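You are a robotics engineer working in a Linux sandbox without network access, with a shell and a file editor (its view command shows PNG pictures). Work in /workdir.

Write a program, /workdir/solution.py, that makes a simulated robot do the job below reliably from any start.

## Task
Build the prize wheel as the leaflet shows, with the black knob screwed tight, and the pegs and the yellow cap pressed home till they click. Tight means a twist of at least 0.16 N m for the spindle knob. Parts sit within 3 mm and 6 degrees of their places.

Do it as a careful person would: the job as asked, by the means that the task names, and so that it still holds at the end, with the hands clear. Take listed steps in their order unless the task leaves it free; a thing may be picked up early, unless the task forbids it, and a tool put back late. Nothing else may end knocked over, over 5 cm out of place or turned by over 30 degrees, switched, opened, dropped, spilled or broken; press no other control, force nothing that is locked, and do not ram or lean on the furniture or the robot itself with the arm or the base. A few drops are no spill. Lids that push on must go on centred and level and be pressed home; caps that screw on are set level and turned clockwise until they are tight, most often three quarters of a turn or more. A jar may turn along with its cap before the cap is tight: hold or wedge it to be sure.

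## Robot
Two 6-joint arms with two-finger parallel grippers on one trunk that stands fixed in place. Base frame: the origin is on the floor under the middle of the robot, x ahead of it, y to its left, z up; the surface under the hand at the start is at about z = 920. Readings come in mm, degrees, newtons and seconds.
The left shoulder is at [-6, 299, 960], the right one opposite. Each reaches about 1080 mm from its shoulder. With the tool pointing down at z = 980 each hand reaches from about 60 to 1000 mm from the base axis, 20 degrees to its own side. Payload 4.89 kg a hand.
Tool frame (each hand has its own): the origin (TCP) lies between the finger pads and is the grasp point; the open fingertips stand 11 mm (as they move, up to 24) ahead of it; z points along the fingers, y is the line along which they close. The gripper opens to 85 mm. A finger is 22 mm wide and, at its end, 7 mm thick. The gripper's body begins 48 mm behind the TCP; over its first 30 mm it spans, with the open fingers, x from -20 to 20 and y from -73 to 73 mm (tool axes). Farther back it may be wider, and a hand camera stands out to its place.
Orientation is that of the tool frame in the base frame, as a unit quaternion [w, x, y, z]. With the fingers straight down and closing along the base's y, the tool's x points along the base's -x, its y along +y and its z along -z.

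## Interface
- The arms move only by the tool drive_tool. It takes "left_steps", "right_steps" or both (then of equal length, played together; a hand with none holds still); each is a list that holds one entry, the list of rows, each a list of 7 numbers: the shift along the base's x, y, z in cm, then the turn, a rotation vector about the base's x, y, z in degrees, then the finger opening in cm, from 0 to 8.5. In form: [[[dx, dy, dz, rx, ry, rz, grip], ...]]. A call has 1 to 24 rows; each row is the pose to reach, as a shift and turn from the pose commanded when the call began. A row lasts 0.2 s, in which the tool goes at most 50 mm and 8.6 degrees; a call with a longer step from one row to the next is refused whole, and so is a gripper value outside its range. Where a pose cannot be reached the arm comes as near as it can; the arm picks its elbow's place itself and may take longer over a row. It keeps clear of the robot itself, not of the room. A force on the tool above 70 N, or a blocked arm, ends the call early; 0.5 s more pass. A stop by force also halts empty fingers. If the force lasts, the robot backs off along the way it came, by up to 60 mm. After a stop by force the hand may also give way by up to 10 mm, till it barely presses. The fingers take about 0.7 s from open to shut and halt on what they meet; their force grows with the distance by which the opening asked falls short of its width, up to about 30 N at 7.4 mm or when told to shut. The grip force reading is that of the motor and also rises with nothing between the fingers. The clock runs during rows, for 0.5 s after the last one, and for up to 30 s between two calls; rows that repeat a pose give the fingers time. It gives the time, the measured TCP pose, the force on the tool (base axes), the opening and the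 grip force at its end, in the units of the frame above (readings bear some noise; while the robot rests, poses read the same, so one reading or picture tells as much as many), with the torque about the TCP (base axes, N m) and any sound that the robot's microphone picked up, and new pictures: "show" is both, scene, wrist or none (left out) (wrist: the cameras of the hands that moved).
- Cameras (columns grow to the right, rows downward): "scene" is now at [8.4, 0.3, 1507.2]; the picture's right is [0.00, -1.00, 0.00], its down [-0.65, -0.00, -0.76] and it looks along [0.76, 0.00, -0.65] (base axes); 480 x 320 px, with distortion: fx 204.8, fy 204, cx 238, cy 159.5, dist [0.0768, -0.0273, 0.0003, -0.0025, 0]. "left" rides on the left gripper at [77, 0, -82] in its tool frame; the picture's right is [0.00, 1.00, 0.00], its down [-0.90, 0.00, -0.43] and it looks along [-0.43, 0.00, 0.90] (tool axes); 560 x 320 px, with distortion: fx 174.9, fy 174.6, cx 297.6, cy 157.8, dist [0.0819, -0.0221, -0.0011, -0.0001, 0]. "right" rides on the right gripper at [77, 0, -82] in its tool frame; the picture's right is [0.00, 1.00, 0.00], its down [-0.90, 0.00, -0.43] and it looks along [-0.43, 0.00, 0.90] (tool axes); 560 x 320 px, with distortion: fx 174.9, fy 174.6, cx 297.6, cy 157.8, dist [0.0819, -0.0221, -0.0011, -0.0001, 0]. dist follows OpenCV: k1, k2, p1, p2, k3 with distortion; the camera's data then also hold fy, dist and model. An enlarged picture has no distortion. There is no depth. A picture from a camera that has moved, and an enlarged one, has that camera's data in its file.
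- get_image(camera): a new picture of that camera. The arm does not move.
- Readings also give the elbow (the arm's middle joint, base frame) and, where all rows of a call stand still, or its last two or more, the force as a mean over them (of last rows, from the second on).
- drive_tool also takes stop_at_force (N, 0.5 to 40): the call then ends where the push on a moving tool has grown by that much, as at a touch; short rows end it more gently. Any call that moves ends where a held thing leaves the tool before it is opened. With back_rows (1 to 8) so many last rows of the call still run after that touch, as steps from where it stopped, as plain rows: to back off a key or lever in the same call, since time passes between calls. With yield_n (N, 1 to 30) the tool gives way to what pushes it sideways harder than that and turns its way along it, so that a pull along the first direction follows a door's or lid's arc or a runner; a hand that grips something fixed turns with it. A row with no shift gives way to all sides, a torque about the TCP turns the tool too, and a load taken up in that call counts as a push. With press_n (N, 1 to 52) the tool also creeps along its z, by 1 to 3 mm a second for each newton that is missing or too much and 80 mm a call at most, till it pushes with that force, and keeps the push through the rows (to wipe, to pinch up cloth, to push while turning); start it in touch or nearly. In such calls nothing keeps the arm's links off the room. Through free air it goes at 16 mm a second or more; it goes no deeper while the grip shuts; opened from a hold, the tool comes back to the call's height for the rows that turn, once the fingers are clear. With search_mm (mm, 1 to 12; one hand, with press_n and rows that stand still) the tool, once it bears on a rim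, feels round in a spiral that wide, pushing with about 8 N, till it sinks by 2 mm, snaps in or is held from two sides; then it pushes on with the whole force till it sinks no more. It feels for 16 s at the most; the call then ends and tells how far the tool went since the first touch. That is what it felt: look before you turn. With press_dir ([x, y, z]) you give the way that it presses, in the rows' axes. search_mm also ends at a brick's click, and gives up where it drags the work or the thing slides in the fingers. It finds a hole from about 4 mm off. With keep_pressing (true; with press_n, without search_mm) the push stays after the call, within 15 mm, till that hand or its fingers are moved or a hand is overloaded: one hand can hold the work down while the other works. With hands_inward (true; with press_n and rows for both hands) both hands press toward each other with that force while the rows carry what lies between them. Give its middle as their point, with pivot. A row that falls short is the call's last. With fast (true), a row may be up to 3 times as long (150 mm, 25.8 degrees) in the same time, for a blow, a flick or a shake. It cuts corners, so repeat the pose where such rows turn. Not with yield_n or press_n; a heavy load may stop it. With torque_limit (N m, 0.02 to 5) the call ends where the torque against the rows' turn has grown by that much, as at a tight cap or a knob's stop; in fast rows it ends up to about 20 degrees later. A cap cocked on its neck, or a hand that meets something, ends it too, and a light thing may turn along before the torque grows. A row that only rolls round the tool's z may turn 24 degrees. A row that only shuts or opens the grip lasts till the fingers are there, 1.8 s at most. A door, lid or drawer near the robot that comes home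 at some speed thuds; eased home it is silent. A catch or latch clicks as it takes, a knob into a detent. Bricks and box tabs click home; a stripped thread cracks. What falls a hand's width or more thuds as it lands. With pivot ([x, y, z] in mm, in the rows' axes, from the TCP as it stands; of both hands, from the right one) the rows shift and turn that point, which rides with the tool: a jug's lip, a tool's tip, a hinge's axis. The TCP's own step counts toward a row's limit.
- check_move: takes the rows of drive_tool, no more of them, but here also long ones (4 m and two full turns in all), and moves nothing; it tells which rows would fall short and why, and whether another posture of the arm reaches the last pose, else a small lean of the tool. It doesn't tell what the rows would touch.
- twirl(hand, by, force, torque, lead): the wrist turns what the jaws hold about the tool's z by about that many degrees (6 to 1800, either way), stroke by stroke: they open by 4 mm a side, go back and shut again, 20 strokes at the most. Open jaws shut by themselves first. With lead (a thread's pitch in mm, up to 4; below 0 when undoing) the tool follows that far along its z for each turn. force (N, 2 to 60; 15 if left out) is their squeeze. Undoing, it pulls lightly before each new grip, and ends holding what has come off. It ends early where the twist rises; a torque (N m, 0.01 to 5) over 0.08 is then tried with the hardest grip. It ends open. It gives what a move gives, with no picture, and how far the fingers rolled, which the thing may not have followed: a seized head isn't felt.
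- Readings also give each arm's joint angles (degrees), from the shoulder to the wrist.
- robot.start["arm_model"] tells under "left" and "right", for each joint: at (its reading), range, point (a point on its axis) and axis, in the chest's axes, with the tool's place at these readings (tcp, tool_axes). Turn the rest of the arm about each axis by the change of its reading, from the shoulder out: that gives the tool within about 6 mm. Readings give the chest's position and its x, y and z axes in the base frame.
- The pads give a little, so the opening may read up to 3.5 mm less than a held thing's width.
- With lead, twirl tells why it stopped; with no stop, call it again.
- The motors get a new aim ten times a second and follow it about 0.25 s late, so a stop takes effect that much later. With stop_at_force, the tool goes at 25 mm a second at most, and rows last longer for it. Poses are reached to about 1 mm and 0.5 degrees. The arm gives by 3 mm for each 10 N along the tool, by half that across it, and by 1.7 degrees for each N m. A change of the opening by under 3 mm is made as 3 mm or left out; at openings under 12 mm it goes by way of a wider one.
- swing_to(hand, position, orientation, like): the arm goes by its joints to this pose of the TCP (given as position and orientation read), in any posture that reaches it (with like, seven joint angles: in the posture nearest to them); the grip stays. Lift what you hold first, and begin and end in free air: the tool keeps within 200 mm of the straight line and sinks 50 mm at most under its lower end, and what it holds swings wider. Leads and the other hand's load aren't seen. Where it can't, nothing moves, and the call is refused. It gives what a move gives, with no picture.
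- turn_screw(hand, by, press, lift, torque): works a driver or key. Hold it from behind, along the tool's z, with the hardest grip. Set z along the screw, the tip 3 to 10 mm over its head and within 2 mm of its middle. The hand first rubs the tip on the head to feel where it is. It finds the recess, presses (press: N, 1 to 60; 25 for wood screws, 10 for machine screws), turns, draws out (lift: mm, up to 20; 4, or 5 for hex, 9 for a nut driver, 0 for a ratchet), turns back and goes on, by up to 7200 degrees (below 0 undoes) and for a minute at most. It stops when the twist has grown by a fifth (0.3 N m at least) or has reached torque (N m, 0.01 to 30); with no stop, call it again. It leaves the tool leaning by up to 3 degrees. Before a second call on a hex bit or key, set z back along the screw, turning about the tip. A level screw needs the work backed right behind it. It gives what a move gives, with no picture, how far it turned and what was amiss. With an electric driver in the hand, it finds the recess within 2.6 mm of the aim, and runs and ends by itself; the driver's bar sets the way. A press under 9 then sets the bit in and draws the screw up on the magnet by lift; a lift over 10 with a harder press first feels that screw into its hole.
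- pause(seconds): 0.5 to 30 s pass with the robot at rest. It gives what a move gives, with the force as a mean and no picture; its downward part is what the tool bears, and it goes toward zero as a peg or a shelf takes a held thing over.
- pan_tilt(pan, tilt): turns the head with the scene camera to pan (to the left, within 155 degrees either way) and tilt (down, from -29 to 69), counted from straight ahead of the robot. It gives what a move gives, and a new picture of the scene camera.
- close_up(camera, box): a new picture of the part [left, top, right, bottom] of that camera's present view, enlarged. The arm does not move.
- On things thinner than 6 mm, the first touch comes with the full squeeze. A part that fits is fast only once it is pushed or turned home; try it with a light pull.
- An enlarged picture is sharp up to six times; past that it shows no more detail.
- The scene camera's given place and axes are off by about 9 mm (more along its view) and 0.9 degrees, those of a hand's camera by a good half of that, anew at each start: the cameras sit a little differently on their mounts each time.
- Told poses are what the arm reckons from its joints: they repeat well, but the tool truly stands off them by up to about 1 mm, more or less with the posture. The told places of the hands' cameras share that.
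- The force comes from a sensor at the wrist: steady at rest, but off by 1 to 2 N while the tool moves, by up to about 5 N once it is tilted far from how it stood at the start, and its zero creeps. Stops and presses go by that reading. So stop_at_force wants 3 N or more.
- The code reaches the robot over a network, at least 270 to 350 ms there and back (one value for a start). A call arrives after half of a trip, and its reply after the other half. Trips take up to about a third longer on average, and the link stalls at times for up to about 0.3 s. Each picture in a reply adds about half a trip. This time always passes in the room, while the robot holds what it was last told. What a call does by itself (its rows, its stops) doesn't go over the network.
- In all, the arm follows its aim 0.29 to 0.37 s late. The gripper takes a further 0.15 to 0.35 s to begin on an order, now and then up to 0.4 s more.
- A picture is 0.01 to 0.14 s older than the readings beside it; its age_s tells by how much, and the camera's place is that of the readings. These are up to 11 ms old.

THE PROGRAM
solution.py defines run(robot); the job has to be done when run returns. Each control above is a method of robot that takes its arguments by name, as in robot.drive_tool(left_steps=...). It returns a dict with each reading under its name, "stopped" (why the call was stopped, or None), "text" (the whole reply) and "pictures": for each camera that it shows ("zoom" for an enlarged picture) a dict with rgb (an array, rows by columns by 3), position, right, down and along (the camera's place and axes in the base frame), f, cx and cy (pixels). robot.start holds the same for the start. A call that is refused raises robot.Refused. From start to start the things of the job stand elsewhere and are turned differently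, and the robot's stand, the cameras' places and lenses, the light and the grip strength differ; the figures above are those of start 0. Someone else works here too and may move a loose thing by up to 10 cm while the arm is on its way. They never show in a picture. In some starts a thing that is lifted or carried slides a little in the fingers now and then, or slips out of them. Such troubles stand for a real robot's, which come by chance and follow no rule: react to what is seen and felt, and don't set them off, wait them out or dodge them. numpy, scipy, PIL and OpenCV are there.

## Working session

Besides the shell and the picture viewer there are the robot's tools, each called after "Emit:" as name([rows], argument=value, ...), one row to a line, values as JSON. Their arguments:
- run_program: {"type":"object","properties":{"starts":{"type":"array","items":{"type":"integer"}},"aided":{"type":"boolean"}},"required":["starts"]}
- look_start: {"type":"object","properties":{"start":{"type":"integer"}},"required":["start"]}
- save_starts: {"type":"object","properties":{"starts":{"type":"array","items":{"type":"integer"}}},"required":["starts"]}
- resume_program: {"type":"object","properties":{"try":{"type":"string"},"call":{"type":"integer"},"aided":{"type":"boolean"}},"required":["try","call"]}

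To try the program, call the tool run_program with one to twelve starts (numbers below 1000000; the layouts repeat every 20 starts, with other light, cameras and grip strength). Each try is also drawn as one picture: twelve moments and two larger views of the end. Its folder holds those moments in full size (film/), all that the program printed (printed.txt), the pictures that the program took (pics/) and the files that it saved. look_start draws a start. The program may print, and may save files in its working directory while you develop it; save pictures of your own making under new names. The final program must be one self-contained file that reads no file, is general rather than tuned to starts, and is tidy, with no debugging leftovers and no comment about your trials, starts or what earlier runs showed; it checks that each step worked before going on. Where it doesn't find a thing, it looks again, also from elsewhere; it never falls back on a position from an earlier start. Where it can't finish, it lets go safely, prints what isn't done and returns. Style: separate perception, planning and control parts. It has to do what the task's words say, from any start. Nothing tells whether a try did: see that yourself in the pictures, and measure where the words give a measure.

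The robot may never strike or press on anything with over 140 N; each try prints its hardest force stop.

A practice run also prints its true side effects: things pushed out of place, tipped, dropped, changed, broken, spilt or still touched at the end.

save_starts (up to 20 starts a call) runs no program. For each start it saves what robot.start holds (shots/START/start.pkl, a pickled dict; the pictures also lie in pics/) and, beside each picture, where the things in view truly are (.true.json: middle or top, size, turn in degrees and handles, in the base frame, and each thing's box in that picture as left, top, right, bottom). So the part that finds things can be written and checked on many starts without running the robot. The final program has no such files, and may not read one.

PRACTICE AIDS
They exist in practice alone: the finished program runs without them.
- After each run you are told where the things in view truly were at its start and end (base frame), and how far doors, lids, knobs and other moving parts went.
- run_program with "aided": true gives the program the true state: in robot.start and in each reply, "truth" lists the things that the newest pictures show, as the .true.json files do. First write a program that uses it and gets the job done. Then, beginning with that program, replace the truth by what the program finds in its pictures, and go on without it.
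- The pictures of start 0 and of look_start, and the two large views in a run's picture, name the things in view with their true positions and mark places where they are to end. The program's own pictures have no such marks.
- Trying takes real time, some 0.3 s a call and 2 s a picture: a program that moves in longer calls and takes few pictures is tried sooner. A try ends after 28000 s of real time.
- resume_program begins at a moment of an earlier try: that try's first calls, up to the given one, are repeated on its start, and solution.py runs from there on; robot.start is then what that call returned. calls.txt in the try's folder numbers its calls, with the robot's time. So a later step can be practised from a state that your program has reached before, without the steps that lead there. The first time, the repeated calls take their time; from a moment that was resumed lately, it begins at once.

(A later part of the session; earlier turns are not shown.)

```bash
cd /workdir; wc -l src/*.py; cat mk.sh; cat src/00_head.py src/10_shapes.py src/15_kit.py
```

```text
   84 src/00_head.py
  114 src/10_shapes.py
  107 src/15_kit.py
  198 src/20_fit.py
  221 src/30_find.py
   92 src/40_world.py
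   75 src/50_reach.py
  143 src/55_plan.py
  130 src/60_arm.py
  431 src/70_job.py
 1595 total
#!/bin/bash
cd /workdir; if [ "$1" = final ]; then cat src/*.py > solution.py; else cat src/*.py dev/logger.py > solution.py; fi; python -m py_compile solution.py && wc -l solution.py
"""Builds the prize wheel in the leaflet's order.

Parts of this file: geometry, the kit's shapes, perception, planning, control, the job.
Lengths are in mm and angles in degrees, in the robot's base frame unless said otherwise.
"""
from dataclasses import dataclass, field
from functools import cached_property, lru_cache
from itertools import product

import cv2
import numpy as np
from scipy.optimize import least_squares
from scipy.spatial.transform import Rotation


# ======================================================================================
# Geometry
# ======================================================================================

X, Y, Z = np.eye(3)


def turn(vector):
    """Rotation matrix of a rotation vector in degrees."""
    return Rotation.from_rotvec(np.array(vector, float), degrees=True).as_matrix()


def turn_vector(matrix):
    return Rotation.from_matrix(matrix).as_rotvec(degrees=True)


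def unit(vector):
    return vector / np.linalg.norm(vector, axis=-1, keepdims=True)


def wrap(angle, period=360.0):
    return (angle + period / 2) % period - period / 2


def heading(vector):
    return np.degrees(np.arctan2(vector[1], vector[0]))


def level_distance(a, b):
    return float(np.hypot(a[0] - b[0], a[1] - b[1]))


class Pose:
    """A rigid placement: position p and rotation matrix R."""

    def __init__(self, p=(0, 0, 0), R=None):
        self.p = np.array(p, float)
        self.R = np.eye(3) if R is None else R

    @classmethod
    def upright(cls, p, yaw=0.0):
        return cls(p, turn(yaw * Z))

    def __matmul__(self, other):
        return Pose(self.place(other.p), self.R @ other.R)

    def inverse(self):
        return Pose(-self.R.T @ self.p, self.R.T)

    def place(self, points):
        return np.asarray(points, float) @ self.R.T + self.p

    def local(self, points):
        return (np.asarray(points, float) - self.p) @ self.R

    def shifted(self, by):
        return Pose(self.p + by, self.R)

    def turned(self, vector, about):
        R = turn(vector)
        return Pose(about + R @ (self.p - about), R @ self.R)

    @property
    def yaw(self):
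        return heading(self.R[:, 0])

    @property
    def lean(self):
        return float(np.degrees(np.arccos(np.clip(self.R[2, 2], -1, 1))))


# ======================================================================================
# Shapes
# ======================================================================================

def circle(centre, radius, spacing):
    """Points and tangents of a level circle."""
    angles = np.linspace(0, 2 * np.pi, int(np.clip(2 * np.pi * radius / spacing, 16, 90)),
                         endpoint=False)
    radial = np.stack([np.cos(angles), np.sin(angles), 0 * angles], 1)
    return centre + radius * radial, np.cross(Z, radial)


def segment(a, b, spacing):
    """Points and tangents of a straight edge, short of its ends."""
    count = int(np.clip(np.linalg.norm(b - a) / spacing, 2, 30))
    steps = (np.arange(count)[:, None] + 1) / (count + 1)
    return a + steps * (b - a), np.tile(unit(b - a), (count, 1))


def rectangle(half_x, half_y, x=0.0, y=0.0):
    return [(x - half_x, y - half_y), (x + half_x, y - half_y),
            (x + half_x, y + half_y), (x - half_x, y + half_y)]


class Round:
    """A solid of revolution about z. Profile: (radius, height, shows as an edge)."""

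    def __init__(self, profile):
        self.radii, self.heights, self.sharp = np.array(profile, float).T
        self.hull = np.vstack([circle(height * Z, radius, 5)[0]
                               for radius, height in zip(self.radii, self.heights)])

    def distance(self, points):
        height = points[..., 2]
        radial = np.hypot(points[..., 0], points[..., 1])
        radial = radial - np.interp(height, self.heights, self.radii)
        return combine(radial, np.maximum(self.heights[0] - height, height - self.heights[-1]))

    def edges(self, eye, spacing):
        rings = zip(self.radii, self.heights, self.sharp)
        found = [circle(height * Z, radius, spacing) for radius, height, sharp in rings if sharp]
        away, bearing = np.hypot(eye[0], eye[1]), np.arctan2(eye[1], eye[0])
        for r0, r1, z0, z1 in zip(self.radii, self.radii[1:], self.heights, self.heights[1:]):
            cosine = (r0 + (r1 - r0) / (z1 - z0) * (eye[2] - z0)) / max(away, 1e-6)
            if abs(cosine) < 0.95 and z1 - z0 > 2.5:
                for angle in bearing + np.arccos(cosine) * np.array([1, -1]):
                    out = np.array([np.cos(angle), np.sin(angle), 0])
                    found.append(segment(r0 * out + z0 * Z, r1 * out + z1 * Z, spacing))
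        return found


class Block:
    """A prism along z over a convex, anticlockwise outline."""

    def __init__(self, outline, low, high, foot=True):
        self.corners = np.array([(x, y, 0) for x, y in outline], float)
        self.low, self.high, self.foot = low, high, foot
        self.normals = np.cross(unit(np.roll(self.corners, -1, 0) - self.corners), Z)
        self.offsets = (self.normals * self.corners).sum(1)
        self.hull = np.vstack([self.corners + low * Z, self.corners + high * Z])

    def distance(self, points):
        height = points[..., 2]
        return combine((points @ self.normals.T - self.offsets).max(-1),
                       np.maximum(self.low - height, height - self.high))

    def edges(self, eye, spacing):
        found = []
        for a, b in zip(self.corners, np.roll(self.corners, -1, 0)):
            found.append(segment(a + self.high * Z, b + self.high * Z, spacing))
            found.append(segment(a + self.low * Z, a + self.high * Z, spacing))
            if self.foot:
                found.append(segment(a + self.low * Z, b + self.low * Z, spacing))
        return found


def combine(sideways, upward):
    """Signed distance of a prism from those of its wall and of its faces."""
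    outside = np.hypot(np.maximum(sideways, 0), np.maximum(upward, 0))
    return outside + np.minimum(np.maximum(sideways, upward), 0)


@dataclass
class Shape:
    """Solids, with rings (centre, radius) and lines (from, to) that show on their faces."""
    solids: list
    rings: list = field(default_factory=list)
    lines: list = field(default_factory=list)
    spacing: float = 1.5

    def __add__(self, other):
        return Shape(self.solids + other.solids, self.rings + other.rings,
                     self.lines + other.lines, self.spacing)

    @cached_property
    def hull(self):
        return np.vstack([solid.hull for solid in self.solids])

    def distance(self, points):
        return np.min([solid.distance(points) for solid in self.solids], 0)

    def edges(self, eye):
        found = [edge for solid in self.solids for edge in solid.edges(eye, self.spacing)]
        found += [circle(np.array(c, float), r, self.spacing) for c, r in self.rings]
        found += [segment(np.array(a, float), np.array(b, float), self.spacing)
                  for a, b in self.lines]
        return np.vstack([p for p, _ in found]), np.vstack([t for _, t in found])


def square_mouth(half, height, x=0.0):
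    corners = [(*corner, height) for corner in rectangle(half, half, x)]
    return list(zip(corners, corners[1:] + corners[:1]))


# ======================================================================================
# The kit and the leaflet's steps
# ======================================================================================

@dataclass(eq=False)
class Kind:
    """A kind of part. Its frame has the origin in the middle of its foot and z up, as built."""
    name: str
    shape: Shape
    colour: str
    width: float = 0.0          # between the fingers
    tip: float = 0.0            # how far above its foot the fingers end
    grip_x: float = 0.0         # where along its x they hold it
    flats: float = 0.0          # turn from one pair of flats to the next (0: round)
    period: float = 0.0         # turn after which it fits its seat again (0: any)
    holder: Shape = None        # what it is laid out in
    raised: float = 0.0         # how far that holder lifts it off the board

    @property
    def height(self):
        return self.shape.hull[:, 2].max()


SOCKET_X = 102.0
PEG_HOLES = [turn((30 + 60 * k) * Z) @ (68 * X) + 10 * Z for k in range(6)]

PLINTH = Kind("plinth", Shape(
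    [Block(rectangle(88.8, 59.8, 29), 0, 11.8, foot=False), Round([(5, 12, 1), (5, 69, 1)]),
     Round([(4, 69, 0), (4, 80, 0), (3, 81, 1)]), Block(rectangle(11.2, 11.2, SOCKET_X), 12, 34)],
    lines=square_mouth(6.3, 34, SOCKET_X), spacing=2), "black", period=360,
    holder=Shape([Block(rectangle(100, 71, 29), 0, 9)]))
BEARING = Kind("bearing", Shape([Round([(15, 0.4, 1), (15, 19.6, 1)])], rings=[(20 * Z, 5.6)]),
               "yellow", width=30, tip=7)
WHEEL = Kind("wheel", Shape(
    [Round([(80, 0, 0), (80, 9.7, 1)]), Round([(19, 10, 1), (19, 27.5, 1)])],
    rings=[(27.6 * Z, 5.25), (10 * Z, 76.8)] + [(hole, 3.6) for hole in PEG_HOLES],
    lines=[Pose.upright(10 * Z, heading(hole)).place([(22, side, 0), (64, side, 0)])
           for hole in PEG_HOLES for side in (-0.45, 0.45)], spacing=4),
    "blue", width=38, tip=13, period=360)
PLATE = Kind("hub plate", Shape([Round([(22, 0.4, 1), (22, 7.6, 1)])], rings=[(8 * Z, 5.6)]),
             "green", width=44, tip=1, holder=Shape([Round([(10, 0, 0), (10, 8, 0)])]), raised=8)
KNOB = Kind("knob", Shape([Round([(16, 0, 1), (16, 18, 1), (13, 21, 0), (5, 23, 0)])]),
            "black", width=32, tip=6)
PEG = Kind("peg", Shape([Round([(3.5, 0, 1), (3.5, 9, 0)]),
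                         Round([(6.5, 9, 1), (6.5, 30, 1), (4.5, 32, 1)])], spacing=1),
           "grey", width=13, tip=14, holder=Shape([Round([(10, 0, 1), (10, 9, 1)])]))
POST = Kind("post", Shape([Block(rectangle(6, 6), 0, 59), Block(rectangle(4, 4), 59, 69.5),
                           Round([(3.3, 69.5, 0), (3.3, 78.5, 1), (2.2, 80, 1)])], spacing=1),
            "grey", width=12, tip=36, flats=90, period=90,
            holder=Shape([Block(rectangle(11, 11), 0, 18)]))
ARROW = Kind("arrow", Shape([Block([(-50, 0), (-28, -12), (12, -12), (12, 12), (-28, 12)], 0, 10)],
                            lines=square_mouth(4.5, 10)),
             "red", width=24, tip=1.5, grip_x=-8, flats=180, period=360, raised=8,
             holder=Shape([Block(rectangle(3, 20, x), 0, 8) for x in (-28, -8)]))
CAP = Kind("cap", Shape([Round([(9, 0, 1), (9, 14, 1), (5, 17, 0)])], spacing=1),
           "yellow", width=18, tip=3.5)
SMALL_PARTS = (BEARING, PLATE, KNOB, PEG, POST, ARROW, CAP)


@dataclass(eq=False)
class Step:
    kind: Kind
    carrier: Kind               # the part it goes on or into
    seat: np.ndarray            # its place in the carrier's frame
    depth: float                # how far above that place it first meets the carrier
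    clicks: bool = False


STEPS = [Step(BEARING, PLINTH, 12 * Z, 69),
         Step(WHEEL, PLINTH, 32 * Z, 49),
         Step(PLATE, PLINTH, 60 * Z, 21),
         Step(KNOB, PLINTH, 69.3 * Z, 11.7),
         *[Step(PEG, WHEEL, hole - 9 * Z, 9, clicks=True) for hole in PEG_HOLES],
         Step(POST, PLINTH, SOCKET_X * X + 12 * Z, 22),
         Step(ARROW, POST, 59 * Z, 21),
         Step(CAP, POST, 70 * Z, 10, clicks=True)]


def fingertip(opening):
    """How far the fingertips stand ahead of the TCP."""
    return 24.0 - 0.93 * (57.15 - np.sqrt(57.15 ** 2 - (opening / 2 - 5) ** 2))


def pad_middle(opening):
    """The middle of the square at the pads' end, in the tool frame."""
    return (fingertip(opening) - 11) * Z


def gripper_boxes(opening):
    """The gripper as boxes (x range, y range, z range) in the tool frame."""
    tip, gap = fingertip(opening), opening / 2
    finger = [((-11, 11), (gap, gap + 7), (tip - 38, tip)),
              ((-8, 8), (gap + 7, gap + 14), (tip - 38, tip - 7)),
              ((-19, 19), (gap, gap + 34), (tip - 62, tip - 39)),
              ((-19, 19), (gap, 73), (-95, tip - 62))]
    mirrored = [(x, (-y[1], -y[0]), z) for x, y, z in finger]
    body = [((-20, 20), (-30, 30), (-95, -48)), ((-54, -30), (-20, 20), (-120, -76)),
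            ((62, 100), (-22, 22), (-112, -76))]
    return finger + mirrored + body


def gripper_shape(opening):
    """The gripper, as it hides things from its own camera."""
    return Shape([Block([(x[0], y[0]), (x[1], y[0]), (x[1], y[1]), (x[0], y[1])], *z)
                  for x, y, z in gripper_boxes(opening)[:9]])
```

```bash
cd /workdir; cat src/20_fit.py src/30_find.py
```

```text
# ======================================================================================
# Perception
# ======================================================================================

BENCH_LEVEL = 920.0


class View:
    """An enlarged (so undistorted) picture with its camera, corrected for the camera's mount."""

    def __init__(self, picture, mount=None, hand=None):
        axes = np.array([picture["right"], picture["down"], picture["along"]], float).T
        self.told = Pose(picture["position"], Rotation.from_matrix(axes).as_matrix())
        self.camera = self.told if mount is None else self.told @ mount
        self.focal = float(picture["f"])
        self.centre = np.array([picture["cx"], picture["cy"]], float)
        self.rgb = np.asarray(picture["rgb"])
        self.lab = cv2.cvtColor(self.rgb.astype(np.float32) / 255, cv2.COLOR_RGB2LAB)
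        self.size = np.array(self.rgb.shape[1::-1])
        self.hand = [] if hand is None else [hand]

    @cached_property
    def colours(self):
        """A mask for each colour, over the part of the picture that shows the bench in reach."""
        spots = self.on_level(np.indices(self.size).T, BENCH_LEVEL)
        near = (np.hypot(spots[..., 0], spots[..., 1]) < 1200) & (np.abs(spots[..., 1]) < 700)
        return colour_masks(self.rgb, near & (spots[..., 0] > 350))

    def project(self, points, camera=None):
        seen = (camera or self.camera).local(points)
        return self.centre + self.focal * seen[..., :2] / np.maximum(seen[..., 2:], 1.0)

    def on_level(self, pixels, height):
        """Where the pixels' rays meet a level plane."""
        flat = (np.asarray(pixels, float) - self.centre) / self.focal
        rays = np.concatenate([flat, np.ones_like(flat[..., :1])], -1) @ self.camera.R.T
        return self.camera.p + rays * (height - self.camera.p[2]) / np.minimum(rays[..., 2:], -1e-3)

    def scale(self, point):
        """Pixels per mm at a point."""
        return self.focal / max(self.camera.local(point)[2], 1.0)

    def contains(self, pixels, margin=3):
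        return ((pixels > margin) & (pixels < self.size - 1 - margin)).all(-1)


def sample(image, pixels):
    pixels = pixels.astype(np.float32)
    return cv2.remap(image, pixels[..., 0], pixels[..., 1], cv2.INTER_LINEAR,
                     borderMode=cv2.BORDER_REPLICATE)


def unhidden(view, points, bodies):
    """Which points the camera sees past the bodies, given as (shape, pose)."""
    steps = np.r_[0.4, 0.8, 1.5, 2.5, 4, 6, np.arange(9, 100, 5.0)]
    rays = points[:, None] + steps[:, None] * unit(view.camera.p - points)[:, None]
    clear = view.contains(view.project(points))
    for shape, pose in bodies:
        clear &= shape.distance(pose.local(rays)).min(1) > -0.08
    return clear


def outline(view, shape, pose, blockers=()):
    """The visible edge points of a shape (in its own frame), their pixels and image normals."""
    points, tangents = shape.edges(pose.local(view.camera.p))
    keep = unhidden(view, pose.place(points), [(shape, pose), *blockers, *view.hand])
    points, tangents = points[keep], tangents[keep]
    pixels = view.project(pose.place(points))
    along = view.project(pose.place(points + 0.1 * tangents)) - pixels + 1e-9
    return points, pixels, unit(along) @ np.array([[0, 1], [-1, 0]])


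def sweep(view, shape, pose, shifts, step, blockers=()):
    """How well the outline lies on the picture's edges, for each shift of the pose."""
    points, _, normals = outline(view, shape, pose, blockers)
    if len(points) < 12:
        return np.zeros(len(shifts))
    thin = slice(None, None, 1 + len(points) // 150)
    points, normals = pose.place(points[thin]), normals[thin].astype(np.float32)
    blur = max(0.7, 0.5 * step * view.scale(pose.p))
    smooth = cv2.GaussianBlur(view.lab, (0, 0), blur)
    pixels = view.project(points + shifts[:, None])
    slope = (sample(smooth, pixels + blur * normals) - sample(smooth, pixels - blur * normals))
    along = normals[:, ::-1] * np.float32([1, -1])
    twist = (sample(smooth, pixels + blur * along) - sample(smooth, pixels - blur * along))
    strength = np.maximum(np.linalg.norm(slope, axis=-1) - np.linalg.norm(twist, axis=-1), 0)
    return (view.contains(pixels) * strength / (strength + 4)).mean(1)


def grid(reach, step, a=X, b=Y):
    """Shifts in the plane of a and b, out to a reach."""
    ticks = np.arange(-np.floor(reach / step), np.floor(reach / step) + 1) * step
    u, v = (axis.ravel() for axis in np.meshgrid(ticks, ticks))
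    inside = np.hypot(u, v) <= reach + 1e-6
    return u[inside, None] * a + v[inside, None] * b


def best_start(view, shape, poses, shifts, step, blockers=()):
    """Of all poses under all shifts, the one whose outline fits best, with its score."""
    best = (-1.0, poses[0])
    for pose in poses:
        scores = sweep(view, shape, pose, shifts, step, blockers)
        if scores.max() > best[0]:
            best = (scores.max(), pose.shifted(shifts[scores.argmax()]))
    return best[1], best[0]


def nearest_edges(view, pixels, normals, reach):
    """Offset along each normal to the likeliest edge within reach (px), and its contrast."""
    ticks = np.arange(-np.ceil(reach) - 2, np.ceil(reach) + 2.1, 0.5)
    smooth = cv2.GaussianBlur(view.lab, (0, 0), 1.0)
    profiles = sample(smooth, pixels[:, None] + ticks[:, None] * normals[:, None])
    slope = np.linalg.norm(profiles[:, 4:] - profiles[:, :-4], axis=-1)
    before, middle, after = slope[:, :-2], slope[:, 1:-1], slope[:, 2:]
    offsets = ticks[3:-3] + 0.25 * (after - before) / np.maximum(2 * middle - before - after, 1e-6)
    peak = (middle >= before) & (middle > after) & (middle > 1.2)
    merit = peak * middle / (middle + 8) * np.exp(-(ticks[3:-3] / reach) ** 2)
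    rows, best = np.arange(len(pixels)), merit.argmax(1)
    found = merit[rows, best] > 0
    return np.where(found, offsets[rows, best], reach), found * middle[rows, best]


@dataclass
class Match:
    """A fitted pose; support is the share of the outline that lies on edges of the picture."""
    pose: Pose
    support: float = 0.0
    points: np.ndarray = None
    targets: np.ndarray = None
    normals: np.ndarray = None
    weights: np.ndarray = None

    def misfit(self, view, pose, camera=None):
        pixels = view.project(pose.place(self.points), camera)
        return ((pixels - self.targets) * self.normals).sum(1) * self.weights


ON_LEVEL = (9, 9, 0, 0, 0, 0)
TURNING = (9, 9, 0, 0, 0, 9)
FREE = (9, 9, 9, 5, 5, 9)


def refine(view, shape, start, freedom, blockers=(), frame=None, reach=1.6):
    """Pulls a pose onto the picture's edges.

    freedom: how far it may shift along and turn about each axis of the frame (0: not at all).
    """
    frame = frame or Pose(start.p)
    freedom = np.array(freedom, float)
    loose = freedom > 0

    def moved(values):
        change = np.zeros(6)
        change[loose] = values * freedom[loose]
        return start.turned(frame.R @ change[3:], frame.p).shifted(frame.R @ change[:3])

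    values, scale = np.zeros(loose.sum()), view.scale(start.p)
    fine = max(0.25, 0.8 / scale)
    for width in (reach, reach * 0.6, 2.4 * fine, 2 * fine, 2 * fine):
        points, pixels, normals = outline(view, shape, moved(values), blockers)
        if len(points) < 12:
            return Match(start)
        offsets, contrast = nearest_edges(view, pixels, normals, max(width * scale, 1.5))
        weights = np.sqrt(contrast / (contrast + 6)) / (0.5 * width * scale)
        match = Match(start, 0.0, points, pixels + offsets[:, None] * normals, normals, weights)
        values = least_squares(lambda v: np.r_[match.misfit(view, moved(v)), v], values,
                               loss="cauchy", max_nfev=8, diff_step=1e-3).x
    match.pose = moved(values)
    close = np.abs(match.misfit(view, match.pose)) < 1.6 * fine * scale * match.weights
    match.support = float((close * np.minimum(contrast / 3, 1)).mean())
    return match


def calibrate(views, matches, guess):
    """The camera's true place on its mount, and the pose of the level thing that all views show.

    Returns also the largest disagreement (mm) left between the views.
    """
    def unpack(values):
        mount = Pose(values[:3], turn(values[3:6]))
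        return mount, guess.turned(values[9:12], guess.p).shifted(values[6:9])

    marks = 60 * np.array([X, Y, -X, -Y])
    seen = [view.camera.inverse() @ match.pose for view, match in zip(views, matches)]

    def disagreement(values):
        mount, pose = unpack(values)
        return np.array([(view.told @ mount @ local).place(marks) - pose.place(marks)
                         for view, local in zip(views, seen)])

    def misfit(values):
        priors = np.r_[values[:3] / 5, values[3:6] / 0.6, unpack(values)[1].R[:2, 2] / 0.004]
        return np.r_[disagreement(values).ravel() / 0.5, priors]

    values = least_squares(misfit, np.zeros(12)).x
    return *unpack(values), float(np.linalg.norm(disagreement(values).mean(1), axis=1).max())


# Colours as ranges of log(R/G), log(B/G) and log(G), counted from those of the wooden board.
COLOURS = {"red": ((0.42, -0.05, -9), (9, 0.8, 9)),
           "green": ((-9, -0.7, -9), (-0.45, 0.3, 9)),
           "blue": ((-9, 0.58, -9), (-0.36, 9, 9)),
           "yellow": ((-0.3, -9, -9), (0.5, -0.33, 9)),
           "black": ((-0.36, 0.16, -9), (-0.06, 0.58, -0.35)),
           "grey": ((-0.36, 0.14, -0.5), (-0.06, 0.58, 9)),
           "wood": ((-0.13, -0.25, -0.7), (0.2, 0.16, 9))}
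SECTORS = ("yellow", "red", "blue") * 2


def colour_masks(rgb, region):
    logs = np.log(cv2.GaussianBlur(rgb.astype(np.float32), (0, 0), 0.8) + 6)
    tones = np.stack([logs[..., 0] - logs[..., 1], logs[..., 2] - logs[..., 1], logs[..., 1]], -1)
    woody = region & (cv2.inRange(tones, (0.08, -0.6, 4.2), (0.42, -0.2, 9.0)) > 0)
    tones -= np.median(tones[woody], 0) if woody.mean() > 0.015 else np.float32([0.22, -0.35, 4.9])
    return {name: cv2.inRange(tones, np.float32(low), np.float32(high)) & region
            for name, (low, high) in COLOURS.items()}


def silhouette(view, bodies):
    mask = np.zeros(view.rgb.shape[:2], np.uint8)
    for shape, pose in bodies:
        for solid in shape.solids:
            points = pose.place(solid.hull)
            pixels = view.project(points[view.camera.local(points)[:, 2] > 5])
            if len(pixels) > 2:
                cv2.fillConvexPoly(mask, cv2.convexHull(np.int32(pixels * 4)), 1, shift=2)
    return mask


def blobs(mask, least):
    """The pixels of each patch of a mask, with its holes filled."""
    mask = cv2.morphologyEx(mask, cv2.MORPH_OPEN, np.ones((3, 3), np.uint8))
    for contour in cv2.findContours(mask, cv2.RETR_EXTERNAL, cv2.CHAIN_APPROX_SIMPLE)[0]:
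        if cv2.contourArea(contour) >= least:
            yield cv2.findNonZero(cv2.fillPoly(np.zeros_like(mask), [contour], 1))[:, 0]


def colour_share(view, colour, shape, pose, blockers=()):
    """How much of what can be seen of a shape has that colour."""
    seen = silhouette(view, [(shape, pose)]) > silhouette(view, [*blockers, *view.hand])
    return float(view.colours[colour][seen].mean()) if seen.sum() > 20 else 0.0


def level_rectangle(view, pixels, height):
    """The smallest rectangle round pixels of a level face: pose (x along it), length and width."""
    centre, size, angle = cv2.minAreaRect(np.float32(view.on_level(pixels, height)[:, :2]))
    return Pose.upright([*centre, height], angle + 90 * (size[1] > size[0])), max(size), min(size)


def sector_share(view, pose):
    """How much of the wheel's colour pattern shows at that pose."""
    angles, radii = np.meshgrid(np.radians(np.arange(2.5, 360, 5)), (30, 38, 62, 72))
    points = np.stack([radii * np.cos(angles), radii * np.sin(angles), 10 + 0 * radii], -1)
    pixels = view.project(pose.place(points))
    sectors = np.round(np.degrees(angles) / 60).astype(int) % 6
    return sum(sample(view.colours[colour], pixels)[(sectors == k) & view.contains(pixels)].sum()
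               for k, colour in enumerate(SECTORS)) / angles.size


def spot_wheel(view, level):
    """The wheel's rough pose, from its colours; good to a half turn. None if it doesn't show."""
    poses = []
    for pixels in blobs(view.colours["blue"], 12):
        sector = view.on_level(pixels, level + 10).mean(0) - 10 * Z
        poses += [Pose.upright(sector - turn((yaw + 120) * Z) @ (52 * X), yaw)
                  for yaw in range(0, 360, 10)]
    shares = [sector_share(view, pose) for pose in poses]
    return poses[int(np.argmax(shares))] if poses and max(shares) > 0.4 else None


def follow_sectors(view, pose):
    """The wheel's pose, turned until its colours lie as in the picture."""
    turns = np.arange(-60, 60.1, 1.0)
    shares = np.array([sector_share(view, pose.turned(by * Z, pose.p)) for by in turns])
    return pose.turned(turns[shares >= 0.97 * shares.max()].mean() * Z, pose.p)


def fit_wheel(view, rough, riders=(), heights=(0,)):
    """The wheel's pose in all six freedoms, from a rough one; riders are the bodies on it."""
    def carried(pose):
        return [(shape, pose @ rough.inverse() @ place) for shape, place in riders]

    matches = []
    for height in heights:
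        pose = rough.shifted(unit(view.camera.p - rough.p) * height)
        pose = follow_sectors(view, best_start(view, WHEEL.shape, [pose], grid(16, 2), 2)[0])
        pose = refine(view, WHEEL.shape, pose, (9, 9, 9, 0, 0, 9), carried(pose), reach=3).pose
        matches.append(refine(view, WHEEL.shape, pose, FREE, carried(pose)))
    return max(matches, key=lambda match: match.support)


def spot_plinth(view, level):
    """The rough pose of the plinth's base plate (middle, x along it), or None."""
    found = []
    for pixels in blobs(view.colours["black"], 60):
        pose, length, width = level_rectangle(view, pixels, level + 12)
        found.append((abs(length - 190) / 190 + abs(width - 120) / 120, pose.shifted(-12 * Z)))
    miss, pose = min(found, key=lambda entry: entry[0], default=(9, None))
    return pose if miss < 0.45 else None


def fit_plinth(view, plate):
    """The plinth's pose, from the rough one of its base plate."""
    matches = []
    for way in (0, 180):
        poses = [plate @ Pose.upright([0, 0, 0], way + by) @ Pose(-29 * X) for by in (-3, 0, 3)]
        pose, _ = best_start(view, PLINTH.shape, poses, grid(15, 1.5), 1.5)
        pose = refine(view, PLINTH.shape, pose, TURNING, reach=3).pose
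        matches.append(refine(view, PLINTH.shape, pose, TURNING))
    return max(matches, key=lambda match: match.support)


def spot_board(view, level, inside):
    """The board that bears a point: its pose (x along it), length and width."""
    wood = cv2.morphologyEx(view.colours["wood"], cv2.MORPH_CLOSE, np.ones((3, 3), np.uint8))
    target = view.project(inside)
    nearest = min(blobs(wood, 60), key=lambda p: np.linalg.norm(p - target, axis=1).min())
    return level_rectangle(view, nearest, level)


@dataclass(eq=False)
class Thing:
    kind: Kind
    pose: Pose
    score: float = 1.0
    carrier: "Thing" = None

    @property
    def body(self):
        return self.kind.shape, self.pose

    @property
    def points(self):
        return self.pose.place(self.kind.shape.hull)


def overlap(view, pixels, shape, pose):
    """Intersection over union of a patch and a shape's silhouette."""
    mask = silhouette(view, [(shape, pose)])
    common = int(mask[pixels[:, 1], pixels[:, 0]].sum())
    return common / (int(mask.sum()) + len(pixels) - common)


def explain_patch(view, pixels, kind, level, blockers):
    """The part of that kind which best explains a patch of colour, or None."""
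    middle = kind.shape.hull.mean(0) * [1, 1, 0] + kind.height * (0.85 if kind is POST else 0.55) * Z
    centre = view.on_level(pixels.mean(0), level + kind.raised + middle[2])
    poses = [Pose.upright(centre, yaw) @ Pose(-middle) for yaw in np.arange(0, kind.period or 1, 10)]
    if kind is POST:
        if not 15 < len(pixels) / view.scale(poses[0].p) ** 2 < 600:
            return None
        shape, reach = kind.shape + kind.holder, 9
    else:
        overlaps = [overlap(view, pixels, kind.shape, pose) for pose in poses]
        poses = [poses[k] for k in np.argsort(overlaps)[-4:] if overlaps[k] > 0.4]
        shape, reach = kind.shape, 3
    if not poses:
        return None
    pose, _ = best_start(view, shape, poses, grid(reach, 1), 1, blockers)
    match = refine(view, shape, pose, TURNING if kind.period else ON_LEVEL, blockers)
    likeness = 0.75 if kind is POST else overlap(view, pixels, kind.shape, match.pose)
    return Thing(kind, match.pose, match.support * likeness)


def spot_parts(view, level, bodies, plausible):
    """The small parts that show beside the known bodies, at places that are plausible."""
    spare = int(np.ceil(2 * view.focal / (view.camera.p[2] - level))) * 2 + 1
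    known = cv2.dilate(silhouette(view, [*bodies, *view.hand]), np.ones((spare, spare), np.uint8))
    things = []
    for colour in COLOURS:
        kinds = [kind for kind in SMALL_PARTS if kind.colour == colour]
        for pixels in blobs(view.colours[colour] & ~known, 12) if kinds else ():
            if plausible(view.on_level(pixels.mean(0), level + 15)):
                found = [explain_patch(view, pixels, kind, level, bodies) for kind in kinds]
                best = max(filter(None, found), key=lambda thing: thing.score, default=None)
                if best and best.score > 0.43:
                    things.append(best)
    return things


def fit_resting(view, thing, levels, blockers):
    """A close fit of a part that stands on one of the levels."""
    kind, matches = thing.kind, []
    middle = thing.pose.place(kind.height / 2 * Z)
    lean = 2 * (kind in (PEG, POST))
    for level in levels:
        centre = view.on_level(view.project(middle), level + kind.height / 2)
        pose = thing.pose.shifted(centre - middle)
        pose, _ = best_start(view, kind.shape, [pose], grid(4, 0.6), 0.6, blockers)
        matches.append(refine(view, kind.shape, pose, (9, 9, 0, lean, lean, 9 * bool(kind.period)),
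                              blockers))
    return max(matches, key=lambda match: match.support)


def fit_held(view, kind, hand, held):
    """The pose of the part in the fingers, which may have let it slide or swivel between them."""
    pose, across = hand @ held, hand.R[:, 1]
    ahead = unit(np.cross(across, pose.R[:, 2]))
    pads = Pose(hand.place(pad_middle(kind.width)), np.stack([ahead, across, np.cross(ahead, across)], 1))
    poses = [pose.turned(by * across, pads.p) for by in (0, -4, 4, -8, 8)]
    shifts = np.arange(-6, 6.1, 0.5)[:, None] * ahead
    start, _ = best_start(view, kind.shape, poses, shifts, 0.6)
    matches = [refine(view, kind.shape, first, (4, 1, 0, 0, 3, 0), frame=pads) for first in (pose, start)]
    return matches[int(matches[1].support > matches[0].support + 0.05)]


def fit_entry(view, carrier, step, blockers):
    """Where the step's part has to meet its carrier, and how well the picture shows that."""
    shape, pose = carrier.body
    entry = step.seat + step.depth * Z
    if carrier.kind is POST:
        pose, _ = best_start(view, shape, [pose], grid(2.5, 0.4), 0.4, blockers)
        match = refine(view, shape, pose, (2, 2, 0, 1, 1, 2), blockers, Pose(pose.place(entry)), 1.0)
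    else:
        pose, _ = best_start(view, shape, [pose], grid(2.5, 0.4), 0.4, blockers)
        match = refine(view, shape, pose, (2, 2, 0, 0, 0, 0), blockers, reach=1.0)
    return match.pose.place(entry), match.support
```

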